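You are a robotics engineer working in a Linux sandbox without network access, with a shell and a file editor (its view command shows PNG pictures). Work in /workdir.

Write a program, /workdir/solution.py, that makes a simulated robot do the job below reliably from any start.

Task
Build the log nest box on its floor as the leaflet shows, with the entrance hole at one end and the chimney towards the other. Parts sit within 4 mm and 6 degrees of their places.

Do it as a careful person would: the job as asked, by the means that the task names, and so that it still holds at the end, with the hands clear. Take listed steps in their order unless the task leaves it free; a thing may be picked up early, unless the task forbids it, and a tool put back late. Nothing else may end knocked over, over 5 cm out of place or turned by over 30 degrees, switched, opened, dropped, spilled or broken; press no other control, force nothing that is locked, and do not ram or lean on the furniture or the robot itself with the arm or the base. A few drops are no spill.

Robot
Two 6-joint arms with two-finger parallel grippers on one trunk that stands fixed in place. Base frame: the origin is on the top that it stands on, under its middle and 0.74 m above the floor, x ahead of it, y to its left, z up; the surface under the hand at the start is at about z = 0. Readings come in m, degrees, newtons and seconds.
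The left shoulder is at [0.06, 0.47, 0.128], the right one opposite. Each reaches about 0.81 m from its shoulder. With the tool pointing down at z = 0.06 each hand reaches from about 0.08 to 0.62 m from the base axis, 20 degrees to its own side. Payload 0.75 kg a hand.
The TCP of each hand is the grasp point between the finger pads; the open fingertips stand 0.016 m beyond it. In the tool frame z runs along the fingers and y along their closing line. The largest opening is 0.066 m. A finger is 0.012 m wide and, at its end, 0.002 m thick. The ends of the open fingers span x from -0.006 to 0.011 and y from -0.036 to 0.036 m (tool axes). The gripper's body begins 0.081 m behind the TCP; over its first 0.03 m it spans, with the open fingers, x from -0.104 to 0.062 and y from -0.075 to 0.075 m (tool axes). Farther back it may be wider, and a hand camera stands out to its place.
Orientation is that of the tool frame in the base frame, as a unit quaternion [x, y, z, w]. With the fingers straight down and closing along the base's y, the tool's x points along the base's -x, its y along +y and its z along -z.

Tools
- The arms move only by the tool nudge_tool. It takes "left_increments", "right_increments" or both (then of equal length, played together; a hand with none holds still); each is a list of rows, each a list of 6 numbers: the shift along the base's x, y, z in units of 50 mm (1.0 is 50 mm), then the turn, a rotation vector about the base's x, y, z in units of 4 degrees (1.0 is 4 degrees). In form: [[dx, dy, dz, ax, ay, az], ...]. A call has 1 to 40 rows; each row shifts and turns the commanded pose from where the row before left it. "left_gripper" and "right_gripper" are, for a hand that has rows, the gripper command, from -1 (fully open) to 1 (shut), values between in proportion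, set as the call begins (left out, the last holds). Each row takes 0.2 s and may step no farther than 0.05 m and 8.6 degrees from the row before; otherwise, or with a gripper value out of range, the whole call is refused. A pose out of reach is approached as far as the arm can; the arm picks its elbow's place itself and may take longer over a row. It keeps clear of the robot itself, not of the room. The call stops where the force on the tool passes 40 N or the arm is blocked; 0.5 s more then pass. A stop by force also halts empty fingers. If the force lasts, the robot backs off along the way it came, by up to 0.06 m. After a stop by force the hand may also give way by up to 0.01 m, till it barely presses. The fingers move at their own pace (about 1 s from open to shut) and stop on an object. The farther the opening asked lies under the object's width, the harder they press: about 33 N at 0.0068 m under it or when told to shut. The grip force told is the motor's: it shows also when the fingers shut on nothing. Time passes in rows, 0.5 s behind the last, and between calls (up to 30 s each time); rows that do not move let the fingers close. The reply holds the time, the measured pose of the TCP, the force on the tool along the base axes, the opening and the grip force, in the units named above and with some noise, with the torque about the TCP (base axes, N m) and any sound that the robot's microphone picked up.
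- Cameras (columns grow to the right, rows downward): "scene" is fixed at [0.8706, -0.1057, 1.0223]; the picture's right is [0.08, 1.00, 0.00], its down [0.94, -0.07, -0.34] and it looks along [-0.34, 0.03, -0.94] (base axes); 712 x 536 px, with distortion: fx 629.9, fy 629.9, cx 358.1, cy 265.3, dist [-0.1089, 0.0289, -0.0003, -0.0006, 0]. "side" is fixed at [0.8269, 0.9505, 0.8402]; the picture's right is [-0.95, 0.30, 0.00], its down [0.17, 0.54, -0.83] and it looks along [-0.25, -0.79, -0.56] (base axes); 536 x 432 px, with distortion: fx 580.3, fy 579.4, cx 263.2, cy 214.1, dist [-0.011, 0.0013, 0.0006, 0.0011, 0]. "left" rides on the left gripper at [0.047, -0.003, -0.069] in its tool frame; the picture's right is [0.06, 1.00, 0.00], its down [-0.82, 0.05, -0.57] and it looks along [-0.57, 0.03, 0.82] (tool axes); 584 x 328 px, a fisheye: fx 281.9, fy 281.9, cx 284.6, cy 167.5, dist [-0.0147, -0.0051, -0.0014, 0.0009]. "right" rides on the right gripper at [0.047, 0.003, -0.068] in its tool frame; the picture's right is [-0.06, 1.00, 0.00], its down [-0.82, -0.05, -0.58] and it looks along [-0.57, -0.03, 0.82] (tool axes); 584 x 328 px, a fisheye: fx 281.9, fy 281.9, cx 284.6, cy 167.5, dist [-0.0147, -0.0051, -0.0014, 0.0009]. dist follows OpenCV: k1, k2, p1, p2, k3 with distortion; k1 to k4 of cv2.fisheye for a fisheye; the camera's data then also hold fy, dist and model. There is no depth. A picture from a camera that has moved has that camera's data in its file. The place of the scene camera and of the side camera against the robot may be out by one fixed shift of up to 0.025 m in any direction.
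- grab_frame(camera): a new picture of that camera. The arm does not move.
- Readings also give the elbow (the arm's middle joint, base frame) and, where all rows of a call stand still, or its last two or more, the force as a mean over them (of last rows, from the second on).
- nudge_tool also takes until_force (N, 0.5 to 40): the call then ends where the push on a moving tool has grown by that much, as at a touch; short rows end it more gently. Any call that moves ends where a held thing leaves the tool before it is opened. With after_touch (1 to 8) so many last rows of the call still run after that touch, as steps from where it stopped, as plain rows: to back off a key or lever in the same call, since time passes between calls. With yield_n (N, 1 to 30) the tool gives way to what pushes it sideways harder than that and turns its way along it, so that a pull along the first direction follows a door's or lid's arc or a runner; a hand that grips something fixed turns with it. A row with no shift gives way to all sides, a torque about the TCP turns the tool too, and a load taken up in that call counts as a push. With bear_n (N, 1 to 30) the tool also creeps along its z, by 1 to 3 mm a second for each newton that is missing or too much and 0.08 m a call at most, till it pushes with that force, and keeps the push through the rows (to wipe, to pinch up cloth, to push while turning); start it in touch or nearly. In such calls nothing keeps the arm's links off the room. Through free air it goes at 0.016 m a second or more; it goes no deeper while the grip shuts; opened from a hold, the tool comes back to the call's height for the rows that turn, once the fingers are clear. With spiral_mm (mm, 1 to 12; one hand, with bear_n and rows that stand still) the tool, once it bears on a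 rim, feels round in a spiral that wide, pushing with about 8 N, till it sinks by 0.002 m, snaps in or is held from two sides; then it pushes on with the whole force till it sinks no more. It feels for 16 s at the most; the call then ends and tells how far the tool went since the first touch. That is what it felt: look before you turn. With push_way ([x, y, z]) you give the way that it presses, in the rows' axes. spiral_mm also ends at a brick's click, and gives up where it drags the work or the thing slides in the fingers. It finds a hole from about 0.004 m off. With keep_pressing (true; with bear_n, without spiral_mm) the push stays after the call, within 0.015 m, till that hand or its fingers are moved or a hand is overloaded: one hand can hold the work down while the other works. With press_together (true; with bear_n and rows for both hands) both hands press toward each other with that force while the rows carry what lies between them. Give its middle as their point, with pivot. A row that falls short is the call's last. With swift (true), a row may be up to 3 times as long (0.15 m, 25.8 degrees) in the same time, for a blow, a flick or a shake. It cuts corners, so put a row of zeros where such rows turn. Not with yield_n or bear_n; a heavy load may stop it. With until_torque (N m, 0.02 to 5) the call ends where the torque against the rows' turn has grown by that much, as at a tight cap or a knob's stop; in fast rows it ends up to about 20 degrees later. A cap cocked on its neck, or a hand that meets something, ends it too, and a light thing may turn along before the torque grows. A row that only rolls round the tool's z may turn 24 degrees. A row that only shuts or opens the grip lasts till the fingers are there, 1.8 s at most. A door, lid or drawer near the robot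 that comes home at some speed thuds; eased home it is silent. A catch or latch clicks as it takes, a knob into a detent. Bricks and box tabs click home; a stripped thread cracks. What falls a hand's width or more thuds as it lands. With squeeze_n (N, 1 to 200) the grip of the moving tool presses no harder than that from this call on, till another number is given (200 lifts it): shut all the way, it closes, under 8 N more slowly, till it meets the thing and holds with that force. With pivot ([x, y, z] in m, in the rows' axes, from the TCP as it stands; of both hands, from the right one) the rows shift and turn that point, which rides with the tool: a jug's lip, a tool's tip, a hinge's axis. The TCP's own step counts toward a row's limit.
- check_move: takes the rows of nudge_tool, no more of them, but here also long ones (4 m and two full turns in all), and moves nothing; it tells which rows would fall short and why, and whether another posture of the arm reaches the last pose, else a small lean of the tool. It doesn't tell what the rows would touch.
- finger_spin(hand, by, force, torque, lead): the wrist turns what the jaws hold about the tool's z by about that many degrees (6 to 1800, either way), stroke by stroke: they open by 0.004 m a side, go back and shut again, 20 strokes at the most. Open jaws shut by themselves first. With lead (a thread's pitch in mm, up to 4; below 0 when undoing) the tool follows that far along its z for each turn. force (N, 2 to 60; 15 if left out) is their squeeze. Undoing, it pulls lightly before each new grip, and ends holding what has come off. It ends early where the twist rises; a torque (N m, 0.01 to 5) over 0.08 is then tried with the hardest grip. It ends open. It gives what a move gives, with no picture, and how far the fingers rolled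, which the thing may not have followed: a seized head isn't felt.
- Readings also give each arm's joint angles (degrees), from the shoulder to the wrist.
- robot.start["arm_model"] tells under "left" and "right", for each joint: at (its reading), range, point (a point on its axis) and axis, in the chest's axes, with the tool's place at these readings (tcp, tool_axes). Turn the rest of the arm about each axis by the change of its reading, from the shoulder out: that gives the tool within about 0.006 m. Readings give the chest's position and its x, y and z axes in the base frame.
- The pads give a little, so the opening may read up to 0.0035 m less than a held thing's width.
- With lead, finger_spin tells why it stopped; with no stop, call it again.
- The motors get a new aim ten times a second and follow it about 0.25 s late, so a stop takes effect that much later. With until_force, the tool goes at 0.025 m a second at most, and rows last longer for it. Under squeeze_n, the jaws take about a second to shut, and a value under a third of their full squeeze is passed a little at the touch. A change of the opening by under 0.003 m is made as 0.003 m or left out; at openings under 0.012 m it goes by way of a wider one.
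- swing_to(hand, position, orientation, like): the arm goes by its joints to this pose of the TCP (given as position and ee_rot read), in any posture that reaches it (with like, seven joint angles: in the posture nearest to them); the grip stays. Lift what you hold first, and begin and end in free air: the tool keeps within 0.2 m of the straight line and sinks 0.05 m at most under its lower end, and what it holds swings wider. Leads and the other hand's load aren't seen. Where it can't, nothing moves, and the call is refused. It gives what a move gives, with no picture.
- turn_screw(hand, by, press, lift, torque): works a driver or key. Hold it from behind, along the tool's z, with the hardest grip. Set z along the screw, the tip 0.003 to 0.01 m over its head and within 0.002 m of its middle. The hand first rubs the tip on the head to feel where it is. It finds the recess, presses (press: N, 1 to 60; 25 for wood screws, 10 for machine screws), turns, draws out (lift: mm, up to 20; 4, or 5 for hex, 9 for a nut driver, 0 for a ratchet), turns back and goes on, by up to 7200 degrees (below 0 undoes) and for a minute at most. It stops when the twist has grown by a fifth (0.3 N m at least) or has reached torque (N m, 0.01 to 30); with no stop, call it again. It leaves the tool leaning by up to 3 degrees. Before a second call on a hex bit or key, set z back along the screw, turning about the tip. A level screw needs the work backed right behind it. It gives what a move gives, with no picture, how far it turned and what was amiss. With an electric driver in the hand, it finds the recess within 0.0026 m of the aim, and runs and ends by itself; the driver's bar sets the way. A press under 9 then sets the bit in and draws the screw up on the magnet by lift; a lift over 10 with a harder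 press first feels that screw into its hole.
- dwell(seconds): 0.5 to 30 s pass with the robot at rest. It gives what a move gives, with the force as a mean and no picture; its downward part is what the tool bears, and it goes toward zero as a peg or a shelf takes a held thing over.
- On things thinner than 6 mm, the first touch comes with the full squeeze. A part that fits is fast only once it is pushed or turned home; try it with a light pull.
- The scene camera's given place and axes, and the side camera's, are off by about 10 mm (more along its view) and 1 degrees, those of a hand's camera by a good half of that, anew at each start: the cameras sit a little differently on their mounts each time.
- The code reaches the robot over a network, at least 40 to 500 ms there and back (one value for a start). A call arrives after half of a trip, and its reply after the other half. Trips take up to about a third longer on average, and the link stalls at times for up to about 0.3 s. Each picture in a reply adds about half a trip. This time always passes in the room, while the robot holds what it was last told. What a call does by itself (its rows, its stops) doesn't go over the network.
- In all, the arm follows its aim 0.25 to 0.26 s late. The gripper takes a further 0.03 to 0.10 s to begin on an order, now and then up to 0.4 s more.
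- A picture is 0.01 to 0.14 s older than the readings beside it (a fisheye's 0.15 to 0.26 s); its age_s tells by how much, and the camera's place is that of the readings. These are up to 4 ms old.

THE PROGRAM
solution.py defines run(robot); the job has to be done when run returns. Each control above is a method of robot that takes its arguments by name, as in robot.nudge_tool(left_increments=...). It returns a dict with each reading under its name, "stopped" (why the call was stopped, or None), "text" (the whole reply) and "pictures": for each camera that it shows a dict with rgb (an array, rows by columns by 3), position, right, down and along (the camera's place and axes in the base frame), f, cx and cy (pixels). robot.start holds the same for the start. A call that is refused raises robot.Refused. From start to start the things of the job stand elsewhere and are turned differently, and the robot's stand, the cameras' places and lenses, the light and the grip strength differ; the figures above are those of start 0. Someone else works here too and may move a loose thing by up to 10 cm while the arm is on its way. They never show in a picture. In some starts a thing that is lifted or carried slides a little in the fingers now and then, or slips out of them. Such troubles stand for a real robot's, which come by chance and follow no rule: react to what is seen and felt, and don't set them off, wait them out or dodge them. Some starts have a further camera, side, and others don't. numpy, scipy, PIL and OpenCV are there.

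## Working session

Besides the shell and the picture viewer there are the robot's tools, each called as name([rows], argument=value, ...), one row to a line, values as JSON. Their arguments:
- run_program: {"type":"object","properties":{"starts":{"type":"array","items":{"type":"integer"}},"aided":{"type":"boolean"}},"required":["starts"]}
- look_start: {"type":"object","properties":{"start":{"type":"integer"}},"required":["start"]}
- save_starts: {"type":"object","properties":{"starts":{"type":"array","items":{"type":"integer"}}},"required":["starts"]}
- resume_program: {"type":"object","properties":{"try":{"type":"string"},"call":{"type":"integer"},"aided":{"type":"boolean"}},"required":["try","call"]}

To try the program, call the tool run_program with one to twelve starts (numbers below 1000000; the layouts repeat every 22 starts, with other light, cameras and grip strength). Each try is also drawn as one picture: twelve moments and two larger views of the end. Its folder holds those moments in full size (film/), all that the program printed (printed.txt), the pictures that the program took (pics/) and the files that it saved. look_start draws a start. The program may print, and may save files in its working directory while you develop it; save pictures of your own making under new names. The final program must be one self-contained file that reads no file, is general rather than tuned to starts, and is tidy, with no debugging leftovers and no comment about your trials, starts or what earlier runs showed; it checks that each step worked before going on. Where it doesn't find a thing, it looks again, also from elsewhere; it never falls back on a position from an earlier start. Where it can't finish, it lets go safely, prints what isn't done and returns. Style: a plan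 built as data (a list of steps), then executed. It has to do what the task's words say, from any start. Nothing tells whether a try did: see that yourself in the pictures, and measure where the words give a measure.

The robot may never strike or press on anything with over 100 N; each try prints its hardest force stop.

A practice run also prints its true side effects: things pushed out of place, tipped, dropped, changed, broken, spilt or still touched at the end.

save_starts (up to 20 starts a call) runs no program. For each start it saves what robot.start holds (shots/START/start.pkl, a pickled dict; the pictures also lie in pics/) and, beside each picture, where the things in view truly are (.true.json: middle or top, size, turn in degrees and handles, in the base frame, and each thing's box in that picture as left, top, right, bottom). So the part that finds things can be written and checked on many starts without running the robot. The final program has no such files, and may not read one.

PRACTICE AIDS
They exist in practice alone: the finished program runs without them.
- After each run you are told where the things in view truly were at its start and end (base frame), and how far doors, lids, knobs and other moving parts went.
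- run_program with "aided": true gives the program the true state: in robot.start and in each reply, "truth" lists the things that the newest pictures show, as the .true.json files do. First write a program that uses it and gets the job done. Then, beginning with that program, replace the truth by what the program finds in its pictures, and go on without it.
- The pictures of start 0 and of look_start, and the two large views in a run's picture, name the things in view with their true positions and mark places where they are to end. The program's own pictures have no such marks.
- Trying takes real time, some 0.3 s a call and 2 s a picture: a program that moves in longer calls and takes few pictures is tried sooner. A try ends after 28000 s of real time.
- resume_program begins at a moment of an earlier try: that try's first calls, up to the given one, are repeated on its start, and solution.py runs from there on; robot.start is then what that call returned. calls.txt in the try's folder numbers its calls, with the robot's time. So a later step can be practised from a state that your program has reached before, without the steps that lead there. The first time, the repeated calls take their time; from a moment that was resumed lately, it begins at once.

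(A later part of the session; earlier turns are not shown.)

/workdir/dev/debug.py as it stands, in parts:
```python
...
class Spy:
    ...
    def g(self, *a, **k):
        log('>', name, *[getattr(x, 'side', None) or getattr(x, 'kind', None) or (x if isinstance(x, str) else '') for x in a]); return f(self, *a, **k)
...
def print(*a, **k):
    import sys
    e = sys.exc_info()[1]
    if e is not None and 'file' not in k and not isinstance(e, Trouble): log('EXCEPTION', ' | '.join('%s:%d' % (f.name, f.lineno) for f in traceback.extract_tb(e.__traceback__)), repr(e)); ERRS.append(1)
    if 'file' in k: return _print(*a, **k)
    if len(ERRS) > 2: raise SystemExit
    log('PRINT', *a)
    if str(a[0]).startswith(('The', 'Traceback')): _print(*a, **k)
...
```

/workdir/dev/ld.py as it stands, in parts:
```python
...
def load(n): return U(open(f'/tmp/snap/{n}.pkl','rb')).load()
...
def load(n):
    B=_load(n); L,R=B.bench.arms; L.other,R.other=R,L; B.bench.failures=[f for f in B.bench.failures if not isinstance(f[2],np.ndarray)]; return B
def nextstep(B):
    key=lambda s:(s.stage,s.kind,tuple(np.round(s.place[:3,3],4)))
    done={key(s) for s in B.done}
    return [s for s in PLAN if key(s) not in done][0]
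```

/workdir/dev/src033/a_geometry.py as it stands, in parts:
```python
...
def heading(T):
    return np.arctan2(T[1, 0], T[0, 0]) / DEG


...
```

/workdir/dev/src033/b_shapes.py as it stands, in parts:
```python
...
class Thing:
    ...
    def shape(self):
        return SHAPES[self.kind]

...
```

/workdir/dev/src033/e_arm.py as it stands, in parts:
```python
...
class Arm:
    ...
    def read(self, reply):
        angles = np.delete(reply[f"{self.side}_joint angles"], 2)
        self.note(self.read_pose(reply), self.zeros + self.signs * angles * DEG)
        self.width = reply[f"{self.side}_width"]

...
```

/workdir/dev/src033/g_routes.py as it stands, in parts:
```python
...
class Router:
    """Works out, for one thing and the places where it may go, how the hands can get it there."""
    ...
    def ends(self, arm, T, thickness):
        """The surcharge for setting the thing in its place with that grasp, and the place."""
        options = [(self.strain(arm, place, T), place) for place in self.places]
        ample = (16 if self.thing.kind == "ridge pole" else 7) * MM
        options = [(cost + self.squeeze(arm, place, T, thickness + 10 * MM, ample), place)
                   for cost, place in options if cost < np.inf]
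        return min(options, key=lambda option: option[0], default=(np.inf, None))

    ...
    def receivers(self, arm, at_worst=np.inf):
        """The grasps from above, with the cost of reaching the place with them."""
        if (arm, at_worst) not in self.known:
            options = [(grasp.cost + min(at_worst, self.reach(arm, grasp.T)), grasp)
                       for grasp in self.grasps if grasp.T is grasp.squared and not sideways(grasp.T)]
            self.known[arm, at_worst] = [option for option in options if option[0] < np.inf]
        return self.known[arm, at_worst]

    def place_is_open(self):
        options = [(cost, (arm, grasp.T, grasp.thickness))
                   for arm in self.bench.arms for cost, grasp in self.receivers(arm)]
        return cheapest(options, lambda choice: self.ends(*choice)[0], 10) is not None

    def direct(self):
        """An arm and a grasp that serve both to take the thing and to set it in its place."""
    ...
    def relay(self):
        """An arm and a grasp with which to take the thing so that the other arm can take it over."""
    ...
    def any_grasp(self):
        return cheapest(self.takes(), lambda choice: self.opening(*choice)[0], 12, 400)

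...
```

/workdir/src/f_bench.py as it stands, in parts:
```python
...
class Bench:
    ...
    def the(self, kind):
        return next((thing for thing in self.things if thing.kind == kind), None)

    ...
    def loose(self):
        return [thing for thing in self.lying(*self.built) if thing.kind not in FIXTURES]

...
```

```bash
cd /workdir; cat src/g_routes.py; cat dev/y2.py; cat dev/ld.py
```

```text
# ---------------------------------------------------------------- choosing grasps and routes

@dataclass(eq=False)
class Grasp:
    """The tool's pose in the frame of the thing that it holds, before and after the pads have squared that thing."""
    T: np.ndarray
    squared: np.ndarray
    thickness: float
    cost: float


LENS = np.array([(47, 0, -69)]) * MM
LEANS, CROSSES, SIDES = range(-60, 61, 10), (0, -12, 12, -24, 24, -32, 32), (turn("x", 90), turn("x", -90))


def grasps(kind, spots, thickness, crosses=(0,), leans=LEANS, frames=(UPRIGHT,)):
    """Grasps at these spots (mm along, mm up) that lean along the thing or across it, and leave the camera its view."""
    made, off_centre = [], 10 if kind == "roof" else 30
    for frame, (along, up), about, lean, cross in itertools.product(frames, spots, (0, 180), leans, crosses):
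        spot = frame @ shift(along * MM, 0, max(up, abs(cross) / 6) * MM) @ turn("z", about)
        T, squared = (spot @ turn("x", tilt) @ turn("y", 180 - lean) @ pose(-PINCH) for tilt in (cross, 0))
        sight = SHAPES[kind].clearance(apply(squared, LENS), 35 * MM) / MM
        if sight > 18:
            cost = (along / off_centre) ** 2 + abs(cross) / 6 + (35 - sight) / 10
            made.append(Grasp(T, squared if cross else T, thickness * MM, cost))
    return made


def bar_grasps(kind, alongs, up, thickness):
    return (grasps(kind, [(along, up) for along in alongs], thickness, CROSSES)
            + grasps(kind, [(along, 0) for along in alongs], thickness, frames=SIDES))


def gable_grasps(kind):
    """By its faces, or between its foot and its slot if it lies flat."""
    flat = [shift(z=29.8 * MM) @ side for side in SIDES]
    return (grasps(kind, [(0, 53), (-24, 50), (24, 50), (-46, 34), (46, 34)], 22, CROSSES)
            + grasps(kind, [(0, 8.5)], 59.5, (0,), (-10, 0, 10), flat)
            + grasps(kind, [(0, 4)], 59.5, (-12, 12), (-10, 0, 10), flat))


GRASPS = {
    "log": bar_grasps("log", (0, -16, 16, -32, 32), 1.5, 22),
    "plain gable": gable_grasps("plain gable"),
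    "entrance gable": gable_grasps("entrance gable"),
    "ridge pole": bar_grasps("ridge pole", (0, -12, 12, -24, 24, -36, 36), 2.5, 16),
    "roof": grasps("roof", [(along, 82) for along in (0, -13, 13, -24, 24)], 28),
    "chimney": grasps("chimney", [(0, 0)], 25.5, leans=range(-180, 180, 10), frames=(UPRIGHT, turn("z", 90))),
}
APPROACH = 0, 15 * MM, 40 * MM
FINGERTIP, DIP = np.array([(8.2, 0, 16), (-2.4, 0, 16)]) * MM, shift(z=-14 * MM)
RIM, IN_THE_OPEN = 17.6 * MM, 150 * MM
MEETING_POINTS = (0.33, 0.37, 0.41, 0.45), (-0.06, 0, 0.06), (0.2, 0.25, 0.29, 0.33)


def sideways(T):
    """Whether the fingers close along the z of the frame in which the tool has this pose."""
    return abs(T[2, 1]) > 0.6


def wrist_of(T):
    return apply(T, np.array([0, 0, -0.1]))


def cheapest(options, surcharge, most=7.0, patience=150):
    """The least costly of (cost, choice) pairs, once a surcharge that is slow to work out is added."""
    best = None
    for cost, choice in sorted(options, key=lambda option: option[0])[:patience]:
        if cost >= most:
            break
        total = cost + surcharge(choice)
        if total < most:
            most, best = total, choice
    return best


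class Router:
    """Works out, for one thing and the places where it may go, how the hands can get it there."""

    def __init__(self, bench, thing, places=(), without=None):
        self.bench, self.thing, self.places = bench, thing, places
        self.around = bench.lying(thing, without)
        self.grasps = GRASPS[thing.kind]
        self.known = {}

    @staticmethod
    def strain(arm, at, T, most_tilt=66):
        """The cost of the arm's posture when it holds the thing at that pose."""
        tool = at @ T
        tilt = np.arccos(np.clip(-tool[2, 2], -1, 1)) / DEG
        if tilt > most_tilt or sideways(tool) and most_tilt < 90:
            return np.inf
        return arm.strain(arm.joints_for(tool)) + 0.5 * (tilt / 55) ** 2

    def squeeze(self, arm, at, T, opening, ample=7 * MM):
        """The surcharge for how tightly the arm passes other things on its way down to the thing at that pose."""
        key = arm, at.tobytes(), T.tobytes(), opening
            things, board = self.around + [Thing(self.thing.kind, at)], self.bench.the("board")
            others = [other for other in self.around if other is not board]
            q, room = arm.posture(at @ T), 1.0
            for height in APPROACH:
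                if room < 0.22:
                    break
                body = arm.body(arm.raised(q, height), opening)
                room = min(room, clearance(body[:2], others, ample) / ample,
                           clearance(body[2:], things + [TABLE], 15 * MM) / (15 * MM))
            self.known[key] = np.inf if room < 0.22 else (1 / room - 1) ** 2 + (1 - room)

    def opening(self, arm, grasp):
        """The surcharge for taking the thing as it lies, and how wide to open for that."""
        options = [(min(grasp.thickness + spare * MM, FULL_WIDTH), cost)
                   for spare, cost in ((24, 0), (17, 0.2), (11, 0.7))]
        return min(((cost + self.squeeze(arm, self.thing.T, grasp.T, opening), opening) for opening, cost in options
                    if self.bench.headroom(self.thing.T @ grasp.T, opening) > 0.8 * MM), default=(np.inf, None))

    def reach(self, arm, T):
        return min(self.strain(arm, place, T) for place in self.places)

    def ends(self, arm, T, thickness):
        """The surcharge for setting the thing in its place with that grasp, and the place."""
        options = [(self.strain(arm, place, T), place) for place in self.places]
        ample = (16 if self.thing.kind == "ridge pole" else 7) * MM
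        options = [(cost + self.squeeze(arm, place, T, thickness + 10 * MM, ample), place)
                   for cost, place in options if cost < np.inf]
        return min(options, key=lambda option: option[0], default=(np.inf, None))

    def caution(self, arm, grasp):
        """The surcharge for a grasp that is like one with which the arm has failed to take the thing."""
        failed = [twins(thing.kind, np.eye(4)) @ other.T
                  for thing, hand, other in self.bench.failures if thing is self.thing and hand is arm]
        return sum(1.5 * np.exp(-(min(distance(grasp.T, T)[1] for T in alike) / 20) ** 2) for alike in failed)

    def takes(self):
        """The arms and grasps that reach the thing as it lies, with their costs; none if something lies on it."""
        if "takes" not in self.known:
            pinned = clearance([Thing(self.thing.kind, shift(z=rise * MM) @ self.thing.T) for rise in (8, 20, 40)],
                               [other for other in self.bench.loose() if other in self.around], MM) < -3 * MM
            options = [(grasp.cost + self.strain(arm, self.thing.T, grasp.T) + self.caution(arm, grasp), (arm, grasp))
                       for arm in self.bench.arms for grasp in self.grasps if not pinned]
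            self.known["takes"] = [option for option in options if option[0] < np.inf]
        return self.known["takes"]

    def receivers(self, arm, at_worst=np.inf):
        """The grasps from above, with the cost of reaching the place with them."""
        if (arm, at_worst) not in self.known:
            options = [(grasp.cost + min(at_worst, self.reach(arm, grasp.T)), grasp)
                       for grasp in self.grasps if grasp.T is grasp.squared and not sideways(grasp.T)]
            self.known[arm, at_worst] = [option for option in options if option[0] < np.inf]
        return self.known[arm, at_worst]

    def place_is_open(self):
        options = [(cost, (arm, grasp.T, grasp.thickness))
                   for arm in self.bench.arms for cost, grasp in self.receivers(arm)]
        return cheapest(options, lambda choice: self.ends(*choice)[0], 10) is not None

    def direct(self):
        """An arm and a grasp that serve both to take the thing and to set it in its place."""
        def surcharge(choice):
            arm, grasp = choice
            cost = self.opening(arm, grasp)[0]
            if cost == np.inf:
                return cost
            return cost + self.ends(arm, grasp.squared, grasp.thickness)[0] - self.reach(arm, grasp.squared)

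        options = [(cost + self.reach(arm, grasp.squared), (arm, grasp)) for cost, (arm, grasp) in self.takes()]
        return cheapest(options, surcharge, 6.5)

    def apart(self, T, thickness, grasp):
        """The surcharge for how near two hands come that hold the thing at once."""
        key = T.tobytes(), grasp
            gone = T @ shift(z=-30 * MM) if sideways(T) else shift(z=30 * MM) @ T
            pairs = [(gone, grasp.T)] + [(T, shift(z=rise * MM) @ grasp.T) for rise in (0, 28, 55)]
            openings = min(thickness + 20 * MM, FULL_WIDTH), grasp.thickness + 24 * MM
            room = min(clearance(*map(gripper, pair, openings), 25 * MM) for pair in pairs)
            self.known[key] = np.inf if room < 7 * MM else 0.6 * (25 * MM / room - 1) ** 2

    def taker(self, giver, T, thickness, most):
        """The cost and the grasp with which the other arm can take the thing over, to seat it or just to right it."""
        arm, at_worst = giver.other, 3 if sideways(T) else np.inf

        def surcharge(grasp):
            cost = self.apart(T, thickness, grasp)
            if cost == np.inf:
                return cost
            seating = min(at_worst, self.ends(arm, grasp.T, grasp.thickness)[0])
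            return cost + seating - min(at_worst, self.reach(arm, grasp.T))

        facing = {grasp: cost + self.caution(arm, grasp) for cost, grasp in self.receivers(arm, at_worst)
                  if np.linalg.norm(wrist_of(grasp.T) - wrist_of(T)) > 0.11}
        grasp = cheapest(zip(facing.values(), facing), surcharge, most, 40)
        return (np.inf, None) if grasp is None else (facing[grasp] + surcharge(grasp), grasp)

    def relay(self):
        """An arm and a grasp with which to take the thing so that the other arm can take it over."""
        def surcharge(choice):
            arm, grasp = choice
            cost = self.opening(arm, grasp)[0]
            return cost if cost == np.inf else cost + self.taker(arm, grasp.squared, grasp.thickness, 7)[0]

        options = [(cost, (arm, grasp)) for cost, (arm, grasp) in self.takes()
                   if sideways(grasp.T) or abs(wrist_of(grasp.T)[0]) > 55 * MM and self.receivers(arm.other)]
        return cheapest(options, surcharge, 12, 40)

    def any_grasp(self):
        return cheapest(self.takes(), lambda choice: self.opening(*choice)[0], 12, 400)

    def hook(self):
        """An arm, a pose of its shut fingers over the gap between the thing and the box, and the way out from there."""
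        at, floor, options = self.thing.T, self.bench.the("floor"), []
        side = max((floor.T @ turn("z", degrees) for degrees in range(0, 360, 90)),
                   key=lambda T: T[:3, 0] @ (self.thing.middle - floor.middle))
        skin = apply(inverse(side) @ at, self.thing.shape.skin)
        for share in 0.5, 0.15, 0.85:
            along = skin[:, 1].min() + share * np.ptp(skin[:, 1])
            section = skin[np.abs(skin[:, 1] - along) < 8 * MM]
            spot = np.array([section[:, 0].min() - 5 * MM, along, max(RIM, *section[:, 2]) + 4 * MM])
            way = pose((IN_THE_OPEN - spot[0]) * side[:3, 0])
            after = Thing(self.thing.kind, shift(z=6 * MM) @ way @ at)
            if spot[0] > IN_THE_OPEN - 15 * MM or clearance([after], self.around) < 0:
                continue
            for yaw, lean, roll in itertools.product(range(0, 360, 20), (15, 30, 45), range(0, 360, 30)):
                tool = tool_pose(0, 0, 0, yaw, lean) @ turn("z", roll)
                lowest = min(apply(tool, FINGERTIP), key=lambda corner: corner[2])
                T = inverse(at) @ pose(apply(side, spot) - lowest) @ tool
                touch = Grasp(T, T, 0, 6 * abs(share - 0.5))
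                options += [(touch.cost + self.caution(arm, touch) + self.strain(arm, at, T), (arm, touch, way))
                            for arm in self.bench.arms]

        def surcharge(choice):
            arm, touch, way = choice
            cost = self.strain(arm, way @ DIP @ at, touch.T) + self.strain(arm, DIP @ at, touch.T)
            if cost == np.inf or clearance(gripper(DIP @ at @ touch.T, 0)[2:], self.around) < 5 * MM:
                return np.inf
            return cost / 2 + self.squeeze(arm, at, touch.T, 0) + self.squeeze(arm, way @ DIP @ at, touch.T, 0)

        return cheapest(options, surcharge, 12, 1500)

    def meeting(self, giver, grasp):
        """Where in the air the giver should hold the thing for the other arm."""
        taker, held = giver.other, inverse(giver.grip)
        between = shift(*-(apply(held, PINCH) + apply(grasp.T, PINCH)) / 2)
        options = []
        for x, y, z, yaw in itertools.product(*MEETING_POINTS, range(0, 360, 15)):
            at = shift(x, y, z) @ turn("z", yaw) @ between
            cost = self.strain(giver, at, held, 110)
            options.append((cost + self.strain(taker, at, grasp.T) if cost < np.inf else cost, at))

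        def surcharge(at):
            giving, taking = giver.body(giver.joints_for(at @ held)), taker.body(taker.joints_for(at @ grasp.T))
            room = min(clearance(giving + taking + [Thing(self.thing.kind, at)], self.around, 50 * MM),
                       clearance(giving[3:], taking, 50 * MM), clearance(giving, taking[3:], 50 * MM))
            return np.inf if room < 24 * MM else 2 * (1 - room / (50 * MM))

        return cheapest(options, surcharge, 10)

    def spot(self, arm, away_from=None):
        """A spot on or beside the board to put the thing down on, well within reach and with room all round."""
        board, held = self.bench.the("board"), inverse(arm.grip)
        rest = levelled(turn("z", -heading(self.thing.T)) @ pose(rotation=self.thing.T[:3, :3]))
        others = [other for other in self.around if other is not board]
        next_grasps = [(cost, hand, grasp) for hand in self.bench.arms if self.places
                       for cost, grasp in sorted(self.receivers(hand), key=lambda option: option[0])[:8]]
        options = []
        xs, ys, far_edge = np.linspace(-0.14, 0.14, 8), np.linspace(-0.56, 0.56, 33), board.T[0, 3] + 0.17
        for x, y, yaw in itertools.product(xs, ys, range(0, 360, 30)):
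            thing = Thing(self.thing.kind, board.T @ shift(x, y) @ turn("z", yaw) @ rest)
            reach = np.linalg.norm(thing.T[:3, 3] - arm.shoulder)
            if reach < 0.65 and lay(thing, board) and apply(thing.T, thing.shape.corners)[:, 0].max() < far_edge:
                near = 0 if away_from is None else 40 * max(0, 0.2 - np.linalg.norm(thing.middle - away_from))
                beside = abs(y) > board.shape.high[1]
                options.append((self.strain(arm, thing.T, held) + 8 * abs(reach - 0.45) + near + beside, thing))

        def surcharge(thing):
            room = clearance([thing], others, 60 * MM)
            if room < 10 * MM:
                return np.inf
            onward = min([self.strain(hand, thing.T, grasp.T) + cost for cost, hand, grasp in next_grasps] + [3])
            tight = min(9, self.squeeze(arm, thing.T, held, arm.thickness + 10 * MM))
            return 5 * (1 - room / (60 * MM)) + tight + onward * bool(next_grasps)

        thing = cheapest(options, surcharge, 19, len(options))
        return thing and thing.T
exec(open('/workdir/dev/ld.py').read())
import json
def pic(run,n):
    p=json.load(open(f'runs/{run}/pics/{n}.json')); p['rgb']=cv2.imread(f'runs/{run}/pics/{n}.png')[...,::-1]; return p
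_c=Bench.check_roll
def c(self,pole,views):
    T=pole.T; known=self.besides(pole); spot=pose(pole.middle)@turn("z",heading(pole.T))
    v=[replace(pole,T=spot@r) for r in ROLLS[pole.kind]]
    s=[refine(views,known,x,self.the('board')) for x in v]; p=preference(views,known,v[1],v[0]); _c(self,pole,views)
    print('   ROLL f %.2f t %.2f pref %.2f'%(*s,p),'n',[len(views[0].outline(known+[x],5,[x]).pixel) for x in v],[six(gap(x.T,T))[:3] for x in v],'FLIP'*(pole.T is not T))
Bench.check_roll=c
ims=[]
for snap,run,names in ('032_start167_452','031_start167',(514,519,523,525)),('032_start169_526','031_start169',(492,498,502,504)):
  for n in names:
    B=load(snap); b=B.bench; arm=b.arms[0]; P=pic(run,f'{n}_left'); arm.width=.040
    q=arm.inverse_kinematics(camera_pose(P)@inverse(arm.read_mount))
    v=b.hand_view(arm,P,q); sup=b.adjust({arm:v}); th=b.the('ridge pole')
    print(run,n,'pole %d/%d'%(sup[th].found,sup[th].expected),'weakest %.2f'%sup[th].weakest,'doubtful',sup[th].doubtful,'z %.1f'%th.T[2,2])
    ims.append(overlay(v,b.things,1.))
cv2.imwrite('v/a.png',np.vstack([np.hstack(ims[i:i+2]) for i in range(0,8,2)]))
import sys,types,pickle,glob,time
m=types.ModuleType('solution'); sys.modules['solution']=m
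exec(compile(''.join(open(f).read() for f in sorted(glob.glob('/workdir/src/*.py')))+open('/workdir/dev/tools.py').read(),'solution.py','exec'),m.__dict__)
globals().update({k:v for k,v in m.__dict__.items() if not k.startswith('__')})
np.set_printoptions(linewidth=220, suppress=True, precision=1)
class U(pickle.Unpickler):
    def persistent_load(s,p): return None
def load(n): return U(open(f'/tmp/snap/{n}.pkl','rb')).load()
_load=load
def load(n):
    B=_load(n); L,R=B.bench.arms; L.other,R.other=R,L; B.bench.failures=[f for f in B.bench.failures if not isinstance(f[2],np.ndarray)]; return B
def nextstep(B):
    key=lambda s:(s.stage,s.kind,tuple(np.round(s.place[:3,3],4)))
    done={key(s) for s in B.done}
    return [s for s in PLAN if key(s) not in done][0]
```

```bash
cd /workdir; cat runs/033_start178/printed.txt; echo; cat runs/033_start187/printed.txt; ls runs/033_start178 runs/033_start178/pics | head -30
```

```text
Stage 2: the fingers met something on their way to the log.
Stage 6: the log is not where it was.
Stage 7: no log can be brought to its place.
Stage 7: no log can be brought to its place.
Stage 7: no log can be brought to its place.
Stage 7: no log can be brought to its place.
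Stage 7: no log can be brought to its place.
Stage 7: no log can be brought to its place.
Stage 7: no log can be brought to its place.
Stage 7: no log can be brought to its place.
Stage 7: no log can be brought to its place.
Stage 7: no log can be brought to its place.
Stage 7: no log can be brought to its place.
Stage 7: no log can be brought to its place.
Stage 7: no log can be brought to its place.
Stage 7: no log can be brought to its place.
Stage 7: no log can be brought to its place.
Stage 7: no log can be brought to its place.
Not done: the log of stage 7.
Not done: the log of stage 7.
Not done: the entrance gable of stage 8.
Not done: the plain gable of stage 8.
Not done: the ridge pole of stage 9.
Not done: the roof of stage 10.
Not done: the chimney of stage 11.

Stage 5: the log is not where it was.
Stage 7: no log can be brought to its place.
Stage 7: no log can be brought to its place.
Stage 7: no log can be brought to its place.
Stage 7: no log can be brought to its place.
Stage 7: no log can be brought to its place.
Stage 7: no log can be brought to its place.
Stage 7: no log can be brought to its place.
Stage 7: no log can be brought to its place.
Stage 7: no log can be brought to its place.
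Stage 7: no log can be brought to its place.
Stage 7: no log can be brought to its place.
Stage 7: no log can be brought to its place.
Stage 7: no log can be brought to its place.
Stage 7: no log can be brought to its place.
Stage 7: no log can be brought to its place.
Stage 7: no log can be brought to its place.
Not done: the log of stage 7.
Not done: the log of stage 7.
Not done: the entrance gable of stage 8.
Not done: the plain gable of stage 8.
Not done: the ridge pole of stage 9.
Not done: the roof of stage 10.
Not done: the chimney of stage 11.
runs/033_start178:
calls.txt
film
film.png
pics
printed.txt
solution.py

runs/033_start178/pics:
000_left.json
000_left.png
000_right.json
000_right.png
000_scene.json
000_scene.png
000_side.json
000_side.png
004_scene.json
004_scene.png
007_left.json
007_left.png
010_left.json
010_left.png
013_left.json
013_left.png
016_left.json
016_left.png
019_left.json
019_left.png
023_right.json
```

```bash
cd /workdir; cat dev/f.sh; cat dev/debug.py | head -120; head -5 runs/033_start178/calls.txt | cut -c1-300
```

```text
f () 
{ 
    awk -v a=$2 -v b=$3 '{n=substr($1,2)+0; if(n>=a&&n<=b)print}' runs/$1/log.txt
}
g(){ f $@ | grep -v "  move" | cut -c1-${W:-210}; }


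# ================================================================ development only
import pickle, time, traceback, os
np.set_printoptions(linewidth=220, suppress=True, precision=1)
TRUTH = {}
class Spy:
    def __init__(s, robot):
        s.robot, s.start, s.Refused, s.n, s.tape, s.t = robot, robot.start, robot.Refused, 0, [], 0
        s.truth = robot.start.get('truth')
    def __getattr__(s, name):
        def call(**k):
            r = getattr(s.robot, name)(**k); s.n += 1; s.t = r.get('time', s.t)
            if r.get('truth'): s.truth = r['truth']
            q = {a: b for a, b in r.items() if a != 'text'}
            if q.get('pictures'): q['pictures'] = {c: {**p, 'rgb': None} for c, p in q['pictures'].items()}
            s.tape.append((name, k, q))
            if r.get('stopped'): log('STOPPED', r['stopped'], r.get('text', '')[:300])
            return r
        return call
SPY = None
def log(*a):
    with open('log.txt', 'a') as f: print('[%d %.0fs]' % (SPY.n, SPY.t), *a, file=f)
_adjust = Bench.adjust
def adjust(self, views, above=None):
    pred = {a: v.T for a, v in views.items()}; grips = {a: a.grip for a in views if a.load}; old = {t: t.T for t in self.things}
    t = time.process_time(); sup = _adjust(self, views, above)
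    s = ' +S' if above else ''
    for a, v in views.items():
        s += ' %s %d/%d d%s' % (a.side[0], sup[v].found, sup[v].expected, six(gap(v.T @ inverse(a.mount), pred[a] @ inverse(a.mount))))
        if a in grips: s += ' load %d/%d g%s' % (sup[a.load].found, sup[a.load].expected, six(gap(a.grip, grips[a])))
    if self.the('floor'): s += ' floor %d/%d' % (sup[self.the('floor')].found, sup[self.the('floor')].expected)
    for th in self.things:
        if sup[th].poor: s += ' POOR %s %d/%d w%.2f' % (th.kind, sup[th].found, sup[th].expected, sup[th].weakest)
        elif not self.holder(th) and distance(th.T, old[th])[0] > .003: s += ' MOVED %s %s' % (th.kind, six(gap(th.T, old[th])))
    log('look', s, '%.1fs' % (time.process_time() - t))
    os.makedirs('ov', exist_ok=True); k = len(os.listdir('ov'))
    cv2.imwrite('ov/%04d_%02d.jpg' % (SPY.n, k % 100), np.hstack([overlay(v, self.things, 1.)[::-1, ::-1] for v in views.values()]))
    return sup
Bench.adjust = adjust
_move = Arm.move
def move(self, *goals, **k):
    q0 = self.q; _move(self, *goals, **k)
    log('  move', self.side[0], len(goals), np.array2string((goals[-1] - q0) / DEG, precision=1), 'err', np.array2string((self.q - goals[-1]) / DEG, precision=2))
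Arm.move = move
def traced(cls, name):
    f = getattr(cls, name, None)
    if f is None: return
    def g(self, *a, **k):
        log('>', name, *[getattr(x, 'side', None) or getattr(x, 'kind', None) or (x if isinstance(x, str) else '') for x in a]); return f(self, *a, **k)
    setattr(cls, name, g)
for n in 'lose calibrate park peer hunt'.split(): traced(Bench, n)
_glance = Bench.glance
def glance(self, camera='scene'):
    old = {t: t.T for t in self.things}; _glance(self, camera)
    os.makedirs('ov', exist_ok=True); cv2.imwrite('ov/%04d_g.jpg' % SPY.n, overlay(self.overview, self.things, 1.))
    log('glance', camera, *['%s %s %s' % ('NEW' if t not in old else 'RELOCATED', t.kind, t.T[:3, 3] * 1e3) for t in self.things if t not in old or t.T is not old[t]], *['MISSING %s' % k for k in self.missing if self.missing[k]])
Bench.glance = glance
def report(bench, only=None):
    if not SPY.truth: return
    tr = truth_things(SPY.truth); f = bench.the('floor'); tf = [t for t in tr if t.kind == 'floor']
    if not tf: return
    F = min((tf[0].T, tf[0].T @ turn('z', 180)), key=lambda T: distance(T, f.T)[1])
    for t in tr:
        c = [x for x in bench.things if x.kind[-3:] == t.kind[-3:]]
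        if not c: continue
        rel = inverse(F) @ t.T
        if np.abs(rel[:2, 3]).max() > .075: continue
        x = min(c, key=lambda x: np.linalg.norm((inverse(f.T) @ x.T - rel)[:3, 3])); e = inverse(f.T) @ x.T
        if only in (None, x): log('   truth', t.kind, rel[:3, 3] * 1e3, t.raw['tilt'], 'est err', six(min((gap(e @ turn('z', a), rel) for a in (0, 180)), key=lambda g: abs(g[5]))))
for n in 'take set_in put_down let_go watch clear_away recover centre'.split(): traced(Builder, n)
_misfit = misfit
def misfit(thing, seat):
    m = _misfit(thing, seat)
    if thing not in BUILDER.done.values() or np.abs(m).max() > .002: log('misfit', thing.kind, m.mean(0) * 1e3, 'dz %.1f' % ((m[0, 2] - m[1, 2]) * 1e3))
    return m
_init = Builder.__init__
def init(self, robot):
    global BUILDER
    BUILDER = self; _init(self, robot)
Builder.__init__ = init
_open = Arm.set_opening
def set_opening(self, opening, **k):
    _open(self, opening, **k); log('  opening', self.side[0], '%.1f -> %.1f' % (opening * 1e3, self.width * 1e3))
Arm.set_opening = set_opening
_lower = Builder.lower
def lower(self, arm, T, *r, **k):
    if r: return _lower(self, arm, T, *r)
    offs = lambda: np.array2string(((apply(arm.load.T, JOINTS) - apply(T, JOINTS)) @ T[:3, :3] * 1e3).ravel(), precision=1)
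    a = offs(); _lower(self, arm, T, **k); log('LOWER', arm.load.kind, a, '->', offs())
Builder.lower = lower
_rub = Builder.rub
def rub(self, arm, T):
    n = SPY.n; z = arm.load.T[2, 3]; r = _rub(self, arm, T); log('RUB', arm.load.kind, SPY.n - n, r or None, 'sank %.1f' % ((z - arm.load.T[2, 3]) * 1e3)); return r
Builder.rub = rub
_carry = Builder.carry_out
def carry_out(self, step):
    log('=== STEP', step.stage, step.kind, step.place[:3, 3] * 1e3); t = time.process_time()
    try: _carry(self, step)
    except Trouble as e: log('TROUBLE', e); raise
    log('=== END', step in self.done, 'cpu %.0f' % (time.process_time() - t))
    if SPY.truth and step in self.done:
        SPY.grab_frame(camera='scene'); report(self.bench, self.done[step])
    pickle.dump((SPY.start, SPY.tape), open('tape.pkl', 'wb'))
Builder.carry_out = carry_out
_print, ERRS = print, []
def print(*a, **k):
    import sys
    e = sys.exc_info()[1]
    if e is not None and 'file' not in k and not isinstance(e, Trouble): log('EXCEPTION', ' | '.join('%s:%d' % (f.name, f.lineno) for f in traceback.extract_tb(e.__traceback__)), repr(e)); ERRS.append(1)
    if 'file' in k: return _print(*a, **k)
    if len(ERRS) > 2: raise SystemExit
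    log('PRINT', *a)
    if str(a[0]).startswith(('The', 'Traceback')): _print(*a, **k)
_examine = Bench.examine
def examine(self, thing):
    T = thing.T; r = _examine(self, thing); log('examine', thing.kind, r, six(gap(thing.T, T)), 'at', thing.middle * 1e3, 'zz', thing.T[2, :3] * 10); return r
Bench.examine = examine
_tell = Bench.tell_apart
def tell_apart(self, thing, views):
1 6.1 s nudge_tool
2 9.8 s nudge_tool
3 10.1 s grab_frame
4 30.5 s nudge_tool
5 30.9 s grab_frame
```

```bash
cd /workdir; for r in 178 187; do echo == $r; grep -n -E "clear_away|fetch|put_down|Stage|draw_out" runs/035_start$r/log.txt | cut -c1-170 | head -60; done; ls /tmp/snap | grep 035
```

```text
== 178
65:[36 121s] PRINT Stage 2: the right arm was stopped: stopped in row 7 (right hand): the held thing left the tool; the commanded pose is now the measured one.
107:[56 165s] PRINT Stage 2: the left arm was stopped: stopped in row 13 (right hand): the held thing left the tool; the commanded pose is now the measured one.
180:[105 257s] PRINT Stage 2: the right arm was stopped: stopped in row 5 (right hand): the held thing left the tool; the commanded pose is now the measured one.
217:[120 299s] PRINT Stage 2: the right arm was stopped: stopped in row 7 (right hand): the held thing left the tool; the commanded pose is now the measured one.
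595:[439 808s] > clear_away entrance gable
607:[449 829s] > put_down left 
== 187
145:[106 247s] PRINT Stage 3: the fingers met something on their way to the log.
194:[143 325s] PRINT Stage 3: the log is not where it was.
449:[372 682s] > clear_away entrance gable
459:[380 703s] > put_down left 
035_start178_400.pkl
035_start178_439.pkl
035_start178_497.pkl
035_start178_556.pkl
035_start187_345.pkl
035_start187_372.pkl
035_start187_423.pkl
035_start187_483.pkl
```

```bash
cd /workdir; for r in 178 187; do echo == $r; grep -n -E "=== STEP|> take|> put_down" runs/035_start$r/log.txt | cut -c1-120 | tail -32; done
```

```text
== 178
311:[192 418s] === STEP 3 log [  0. -56.  42.]
312:[192 418s] > take right log  
356:[221 461s] === STEP 4 log [-56.   0.  54.]
357:[221 461s] > take right log  
392:[252 510s] === STEP 4 log [56. -0. 54.]
393:[252 510s] > take right log  
429:[291 569s] === STEP 5 log [ 0. 56. 66.]
430:[291 569s] > take right log  
457:[317 612s] === STEP 5 log [  0. -56.  66.]
458:[317 612s] > take right log  
492:[345 659s] === STEP 6 log [-56.   0.  78.]
493:[345 659s] > take right log  
524:[373 704s] === STEP 6 log [56. -0. 78.]
525:[373 704s] > take right log  
553:[400 751s] === STEP 7 log [ 0. 56. 90.]
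554:[400 751s] > take right log  
594:[439 808s] === STEP 7 log [  0. -56.  90.]
596:[439 808s] > take left entrance gable  
607:[449 829s] > put_down left 
621:[457 843s] === STEP 7 log [  0. -56.  90.]
622:[457 843s] > take left log  
661:[497 910s] === STEP 8 entrance gable [-56.   0.  90.]
662:[497 910s] > take left entrance gable  
676:[508 944s] > take right entrance gable  
721:[556 1040s] === STEP 8 plain gable [56.  0. 90.]
722:[556 1040s] > take right plain gable  
751:[584 1097s] === STEP 9 ridge pole [  0.    0.  157.5]
752:[584 1097s] > take left ridge pole  
805:[637 1193s] === STEP 10 roof [  0.    0.  105.3]
806:[637 1193s] > take left roof  
841:[674 1270s] === STEP 11 chimney [ 40.2   0.  216.6]
842:[674 1270s] > take left chimney  
== 187
241:[181 388s] === STEP 4 log [-56.   0.  54.]
242:[181 388s] > take right log  
271:[209 430s] === STEP 4 log [56. -0. 54.]
272:[209 430s] > take right log  
301:[236 468s] === STEP 5 log [ 0. 56. 66.]
302:[236 468s] > take right log  
330:[263 504s] === STEP 5 log [  0. -56.  66.]
331:[263 504s] > take right log  
359:[290 546s] === STEP 6 log [-56.   0.  78.]
360:[290 546s] > take right log  
388:[317 592s] === STEP 6 log [56. -0. 78.]
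389:[317 592s] > take right log  
419:[345 639s] === STEP 7 log [ 0. 56. 90.]
420:[345 639s] > take right log  
448:[372 682s] === STEP 7 log [  0. -56.  90.]
450:[372 682s] > take left entrance gable  
459:[380 703s] > put_down left 
471:[388 719s] === STEP 7 log [  0. -56.  90.]
472:[388 719s] > take left log  
506:[423 774s] === STEP 8 entrance gable [-56.   0.  90.]
507:[423 774s] > take left entrance gable  
521:[435 805s] > take right entrance gable  
561:[483 894s] === STEP 8 plain gable [56.  0. 90.]
562:[483 894s] > take right plain gable  
598:[522 956s] === STEP 9 ridge pole [  0.    0.  157.5]
599:[522 956s] > take left ridge pole  
658:[578 1070s] === STEP 9 ridge pole [  0.    0.  157.5]
659:[578 1070s] > take right ridge pole  
696:[614 1133s] === STEP 10 roof [  0.    0.  105.3]
697:[614 1133s] > take left roof  
739:[656 1218s] === STEP 11 chimney [ 40.2   0.  216.6]
740:[656 1218s] > take left chimney  
```

```bash
cd /workdir; export OMP_NUM_THREADS=1; cat > dev/a1.py <<'E'
exec(open('/workdir/dev/ld.py').read())
for snap in sys.argv[1:]:
    B=load(snap); b=B.bench; st=nextstep(B)
    print(snap,'stage',st.stage,st.kind,st.place[:3,3]*1e3,'floor',b.the('floor').T[:3,3]*1e3,heading(b.the('floor').T))
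    for t in b.loose()+[b.the('leaflet')]: print('   ',t.kind,t.middle*1e3,'%.0f'%heading(t.T))
    places=B.places(st)
    for t in [t for t in b.loose() if t.kind==st.kind]:
        r=Router(b,t,places)
        opts=[(cost+r.ends(arm,g.T,g.thickness)[0],cost,arm.side,i) for arm in b.arms for i,(cost,g) in enumerate(sorted(r.receivers(arm),key=lambda o:o[0]))]
        opts.sort()
        print('  log',t.middle*1e3,'open',r.place_is_open(),'n',len(opts),'finite',sum(o[0]<np.inf for o in opts),'best',[('%.1f'%a,'%.1f'%c,s,i) for a,c,s,i in opts[:6]])
        print('      direct',r.direct() is not None,'relay',r.relay() is not None,'any',r.any_grasp() is not None)
E
timeout 500 python3 dev/a1.py 035_start178_439 035_start178_497 035_start178_556 035_start187_372 035_start187_423 035_start187_483
```

```text
035_start178_439 stage 7 log [  0. -56.  90.] floor [432.5 -81.9  12. ] 88.59813246402598
    roof [435.7 246.7  68.1] 180
    log [645.2 113.4  23.5] -90
    ridge pole [434.8 107.7  20. ] 180
    chimney [652.4 291.   30.4] 28
    entrance gable [590.6 115.7  50.3] 89
    plain gable [ 353.  -307.9   50.3] -90
    leaflet [201.4 -15.6 120. ] -3
  log [645.2 113.4  23.5] open True n 134 finite 122 best [('0.2', '0.1', 'right', 0), ('0.2', '0.1', 'right', 1), ('0.4', '0.2', 'right', 2), ('0.4', '0.2', 'right', 3), ('0.5', '0.4', 'right', 8), ('0.5', '0.4', 'right', 9)]
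      direct False relay False any False
035_start178_497 stage 8 entrance gable [-56.   0.  90.] floor [432.3 -82.3  12. ] 88.65667956039837
    roof [435.7 247.2  68.1] 180
    ridge pole [436.3 108.2  20. ] 180
    chimney [652.9 291.3  30.4] 28
    entrance gable [488.9 476.   38.3] 150
    plain gable [ 353.3 -307.7   50.3] -90
    leaflet [184.2   6.6 120. ] -8
  log [488.9 476.   38.3] open True n 120 finite 118 best [('0.1', '0.0', 'right', 0), ('0.1', '0.0', 'right', 1), ('0.1', '0.0', 'right', 2), ('0.1', '0.0', 'right', 3), ('0.2', '0.1', 'right', 4), ('0.2', '0.1', 'right', 5)]
      direct False relay True any True
035_start178_556 stage 8 plain gable [56.  0. 90.] floor [428.1 -81.9  12. ] 88.62497417338311
    roof [434.9 248.5  68.1] 179
    ridge pole [432.2 110.1  20. ] 179
    chimney [652.2 291.5  30.4] 28
    plain gable [ 353.3 -307.7   50.3] -90
    leaflet [194.3  -3.7 120. ] -5
  log [ 353.3 -307.7   50.3] open True n 160 finite 152 best [('0.4', '0.2', 'right', 0), ('0.4', '0.2', 'right', 1), ('0.7', '0.4', 'right', 2), ('0.7', '0.4', 'right', 3), ('0.7', '0.4', 'left', 0), ('0.7', '0.4', 'left', 1)]
      direct True relay True any True
035_start187_372 stage 7 log [  0. -56.  90.] floor [403.4 -64.1  12. ] 90.18750278284796
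    roof [419.6 262.2  68. ] 179
    log [628.5 129.   23.5] 90
    ridge pole [417.4 122.3  20. ] 180
    chimney [550.2 264.   30.4] 110
    entrance gable [573.6 129.7  50.3] 89
    plain gable [ 274.2 -375.    38.3] 101
    leaflet [166.3 -20.3 120. ] -3
  log [628.5 129.   23.5] open True n 150 finite 142 best [('0.2', '0.1', 'right', 0), ('0.2', '0.1', 'right', 1), ('0.4', '0.2', 'right', 2), ('0.4', '0.2', 'right', 3), ('0.5', '0.4', 'right', 9), ('0.5', '0.4', 'right', 8)]
      direct False relay False any False
035_start187_423 stage 8 entrance gable [-56.   0.  90.] floor [403.5 -65.2  12. ] 90.39805293028695
    roof [420.7 263.2  68.1] 180
    ridge pole [419.2 122.9  20. ] 180
    chimney [550.2 264.   30.4] 110
    entrance gable [513.3 490.1  38.3] -151
    plain gable [ 274.2 -375.    38.3] 101
    leaflet [167. -11. 120.] -3
  log [513.3 490.1  38.3] open True n 120 finite 116 best [('0.1', '0.0', 'right', 0), ('0.1', '0.0', 'right', 1), ('0.1', '0.0', 'right', 2), ('0.1', '0.0', 'right', 3), ('0.2', '0.1', 'right', 4), ('0.2', '0.1', 'right', 5)]
      direct False relay True any True
035_start187_483 stage 8 plain gable [56.  0. 90.] floor [403.4 -63.9  12. ] 90.33653228368162
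    roof [419.9 260.7  68.1] 180
    ridge pole [418.1 122.3  20. ] 180
    chimney [550.8 263.3  30.4] 112
    plain gable [ 274.5 -374.8   38.3] 102
    leaflet [166.8 -13.7 120. ] -3
  log [ 274.5 -374.8   38.3] open True n 174 finite 166 best [('0.4', '0.2', 'right', 0), ('0.4', '0.2', 'right', 1), ('0.7', '0.4', 'left', 0), ('0.7', '0.4', 'left', 1), ('0.7', '0.4', 'right', 2), ('0.7', '0.4', 'right', 3)]
      direct True relay True any True
```

```bash
cd /workdir; ls runs/033_start178/pics | grep png | tail -60 | tr '\n' ' '; echo; ls runs/033_start187/pics | grep png | tail -60 | tr '\n' ' '; python3 - <<'E'
import cv2,glob,numpy as np
ims=[]
for r in '178','187':
    f=sorted(glob.glob(f'/workdir/runs/033_start{r}/pics/*_scene.png'))
    ims.append(np.hstack([cv2.imread(f[1]),cv2.imread(f[-1])]))
w=max(i.shape[1] for i in ims)
ims=[np.pad(i,((0,0),(0,w-i.shape[1]),(0,0))) for i in ims]
cv2.imwrite('/workdir/v/a.png',np.vstack(ims))
E
```

```text
303_scene.png 305_right.png 307_right.png 311_right.png 313_right.png 314_left.png 315_scene.png 317_right.png 318_left.png 319_scene.png 321_right.png 322_left.png 323_scene.png 325_right.png 326_left.png 327_scene.png 330_right.png 331_left.png 332_scene.png 333_scene.png 335_right.png 337_right.png 340_scene.png 342_left.png 344_left.png 348_left.png 350_left.png 356_left.png 357_scene.png 359_left.png 361_left.png 366_left.png 369_left.png 370_right.png 372_scene.png 374_left.png 375_right.png 376_scene.png 378_left.png 379_right.png 380_scene.png 383_left.png 384_right.png 385_scene.png 386_scene.png 390_scene.png 391_scene.png 392_scene.png 393_scene.png 394_scene.png 395_scene.png 396_scene.png 397_scene.png 398_scene.png 399_scene.png 400_scene.png 401_scene.png 402_scene.png 403_scene.png 404_scene.png 
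290_right.png 291_left.png 292_scene.png 293_scene.png 295_right.png 297_right.png 302_right.png 306_right.png 307_left.png 308_scene.png 310_right.png 311_left.png 312_scene.png 314_right.png 315_left.png 316_scene.png 319_right.png 320_left.png 321_scene.png 322_scene.png 324_left.png 326_left.png 330_left.png 332_left.png 338_left.png 339_scene.png 341_left.png 343_left.png 347_left.png 352_left.png 353_right.png 354_scene.png 356_left.png 357_right.png 358_scene.png 360_left.png 361_right.png 362_scene.png 364_left.png 365_right.png 366_scene.png 369_left.png 370_right.png 371_scene.png 372_scene.png 376_scene.png 377_scene.png 378_scene.png 379_scene.png 380_scene.png 381_scene.png 382_scene.png 383_scene.png 384_scene.png 385_scene.png 386_scene.png 387_scene.png 388_scene.png 389_scene.png 390_scene.png 
```

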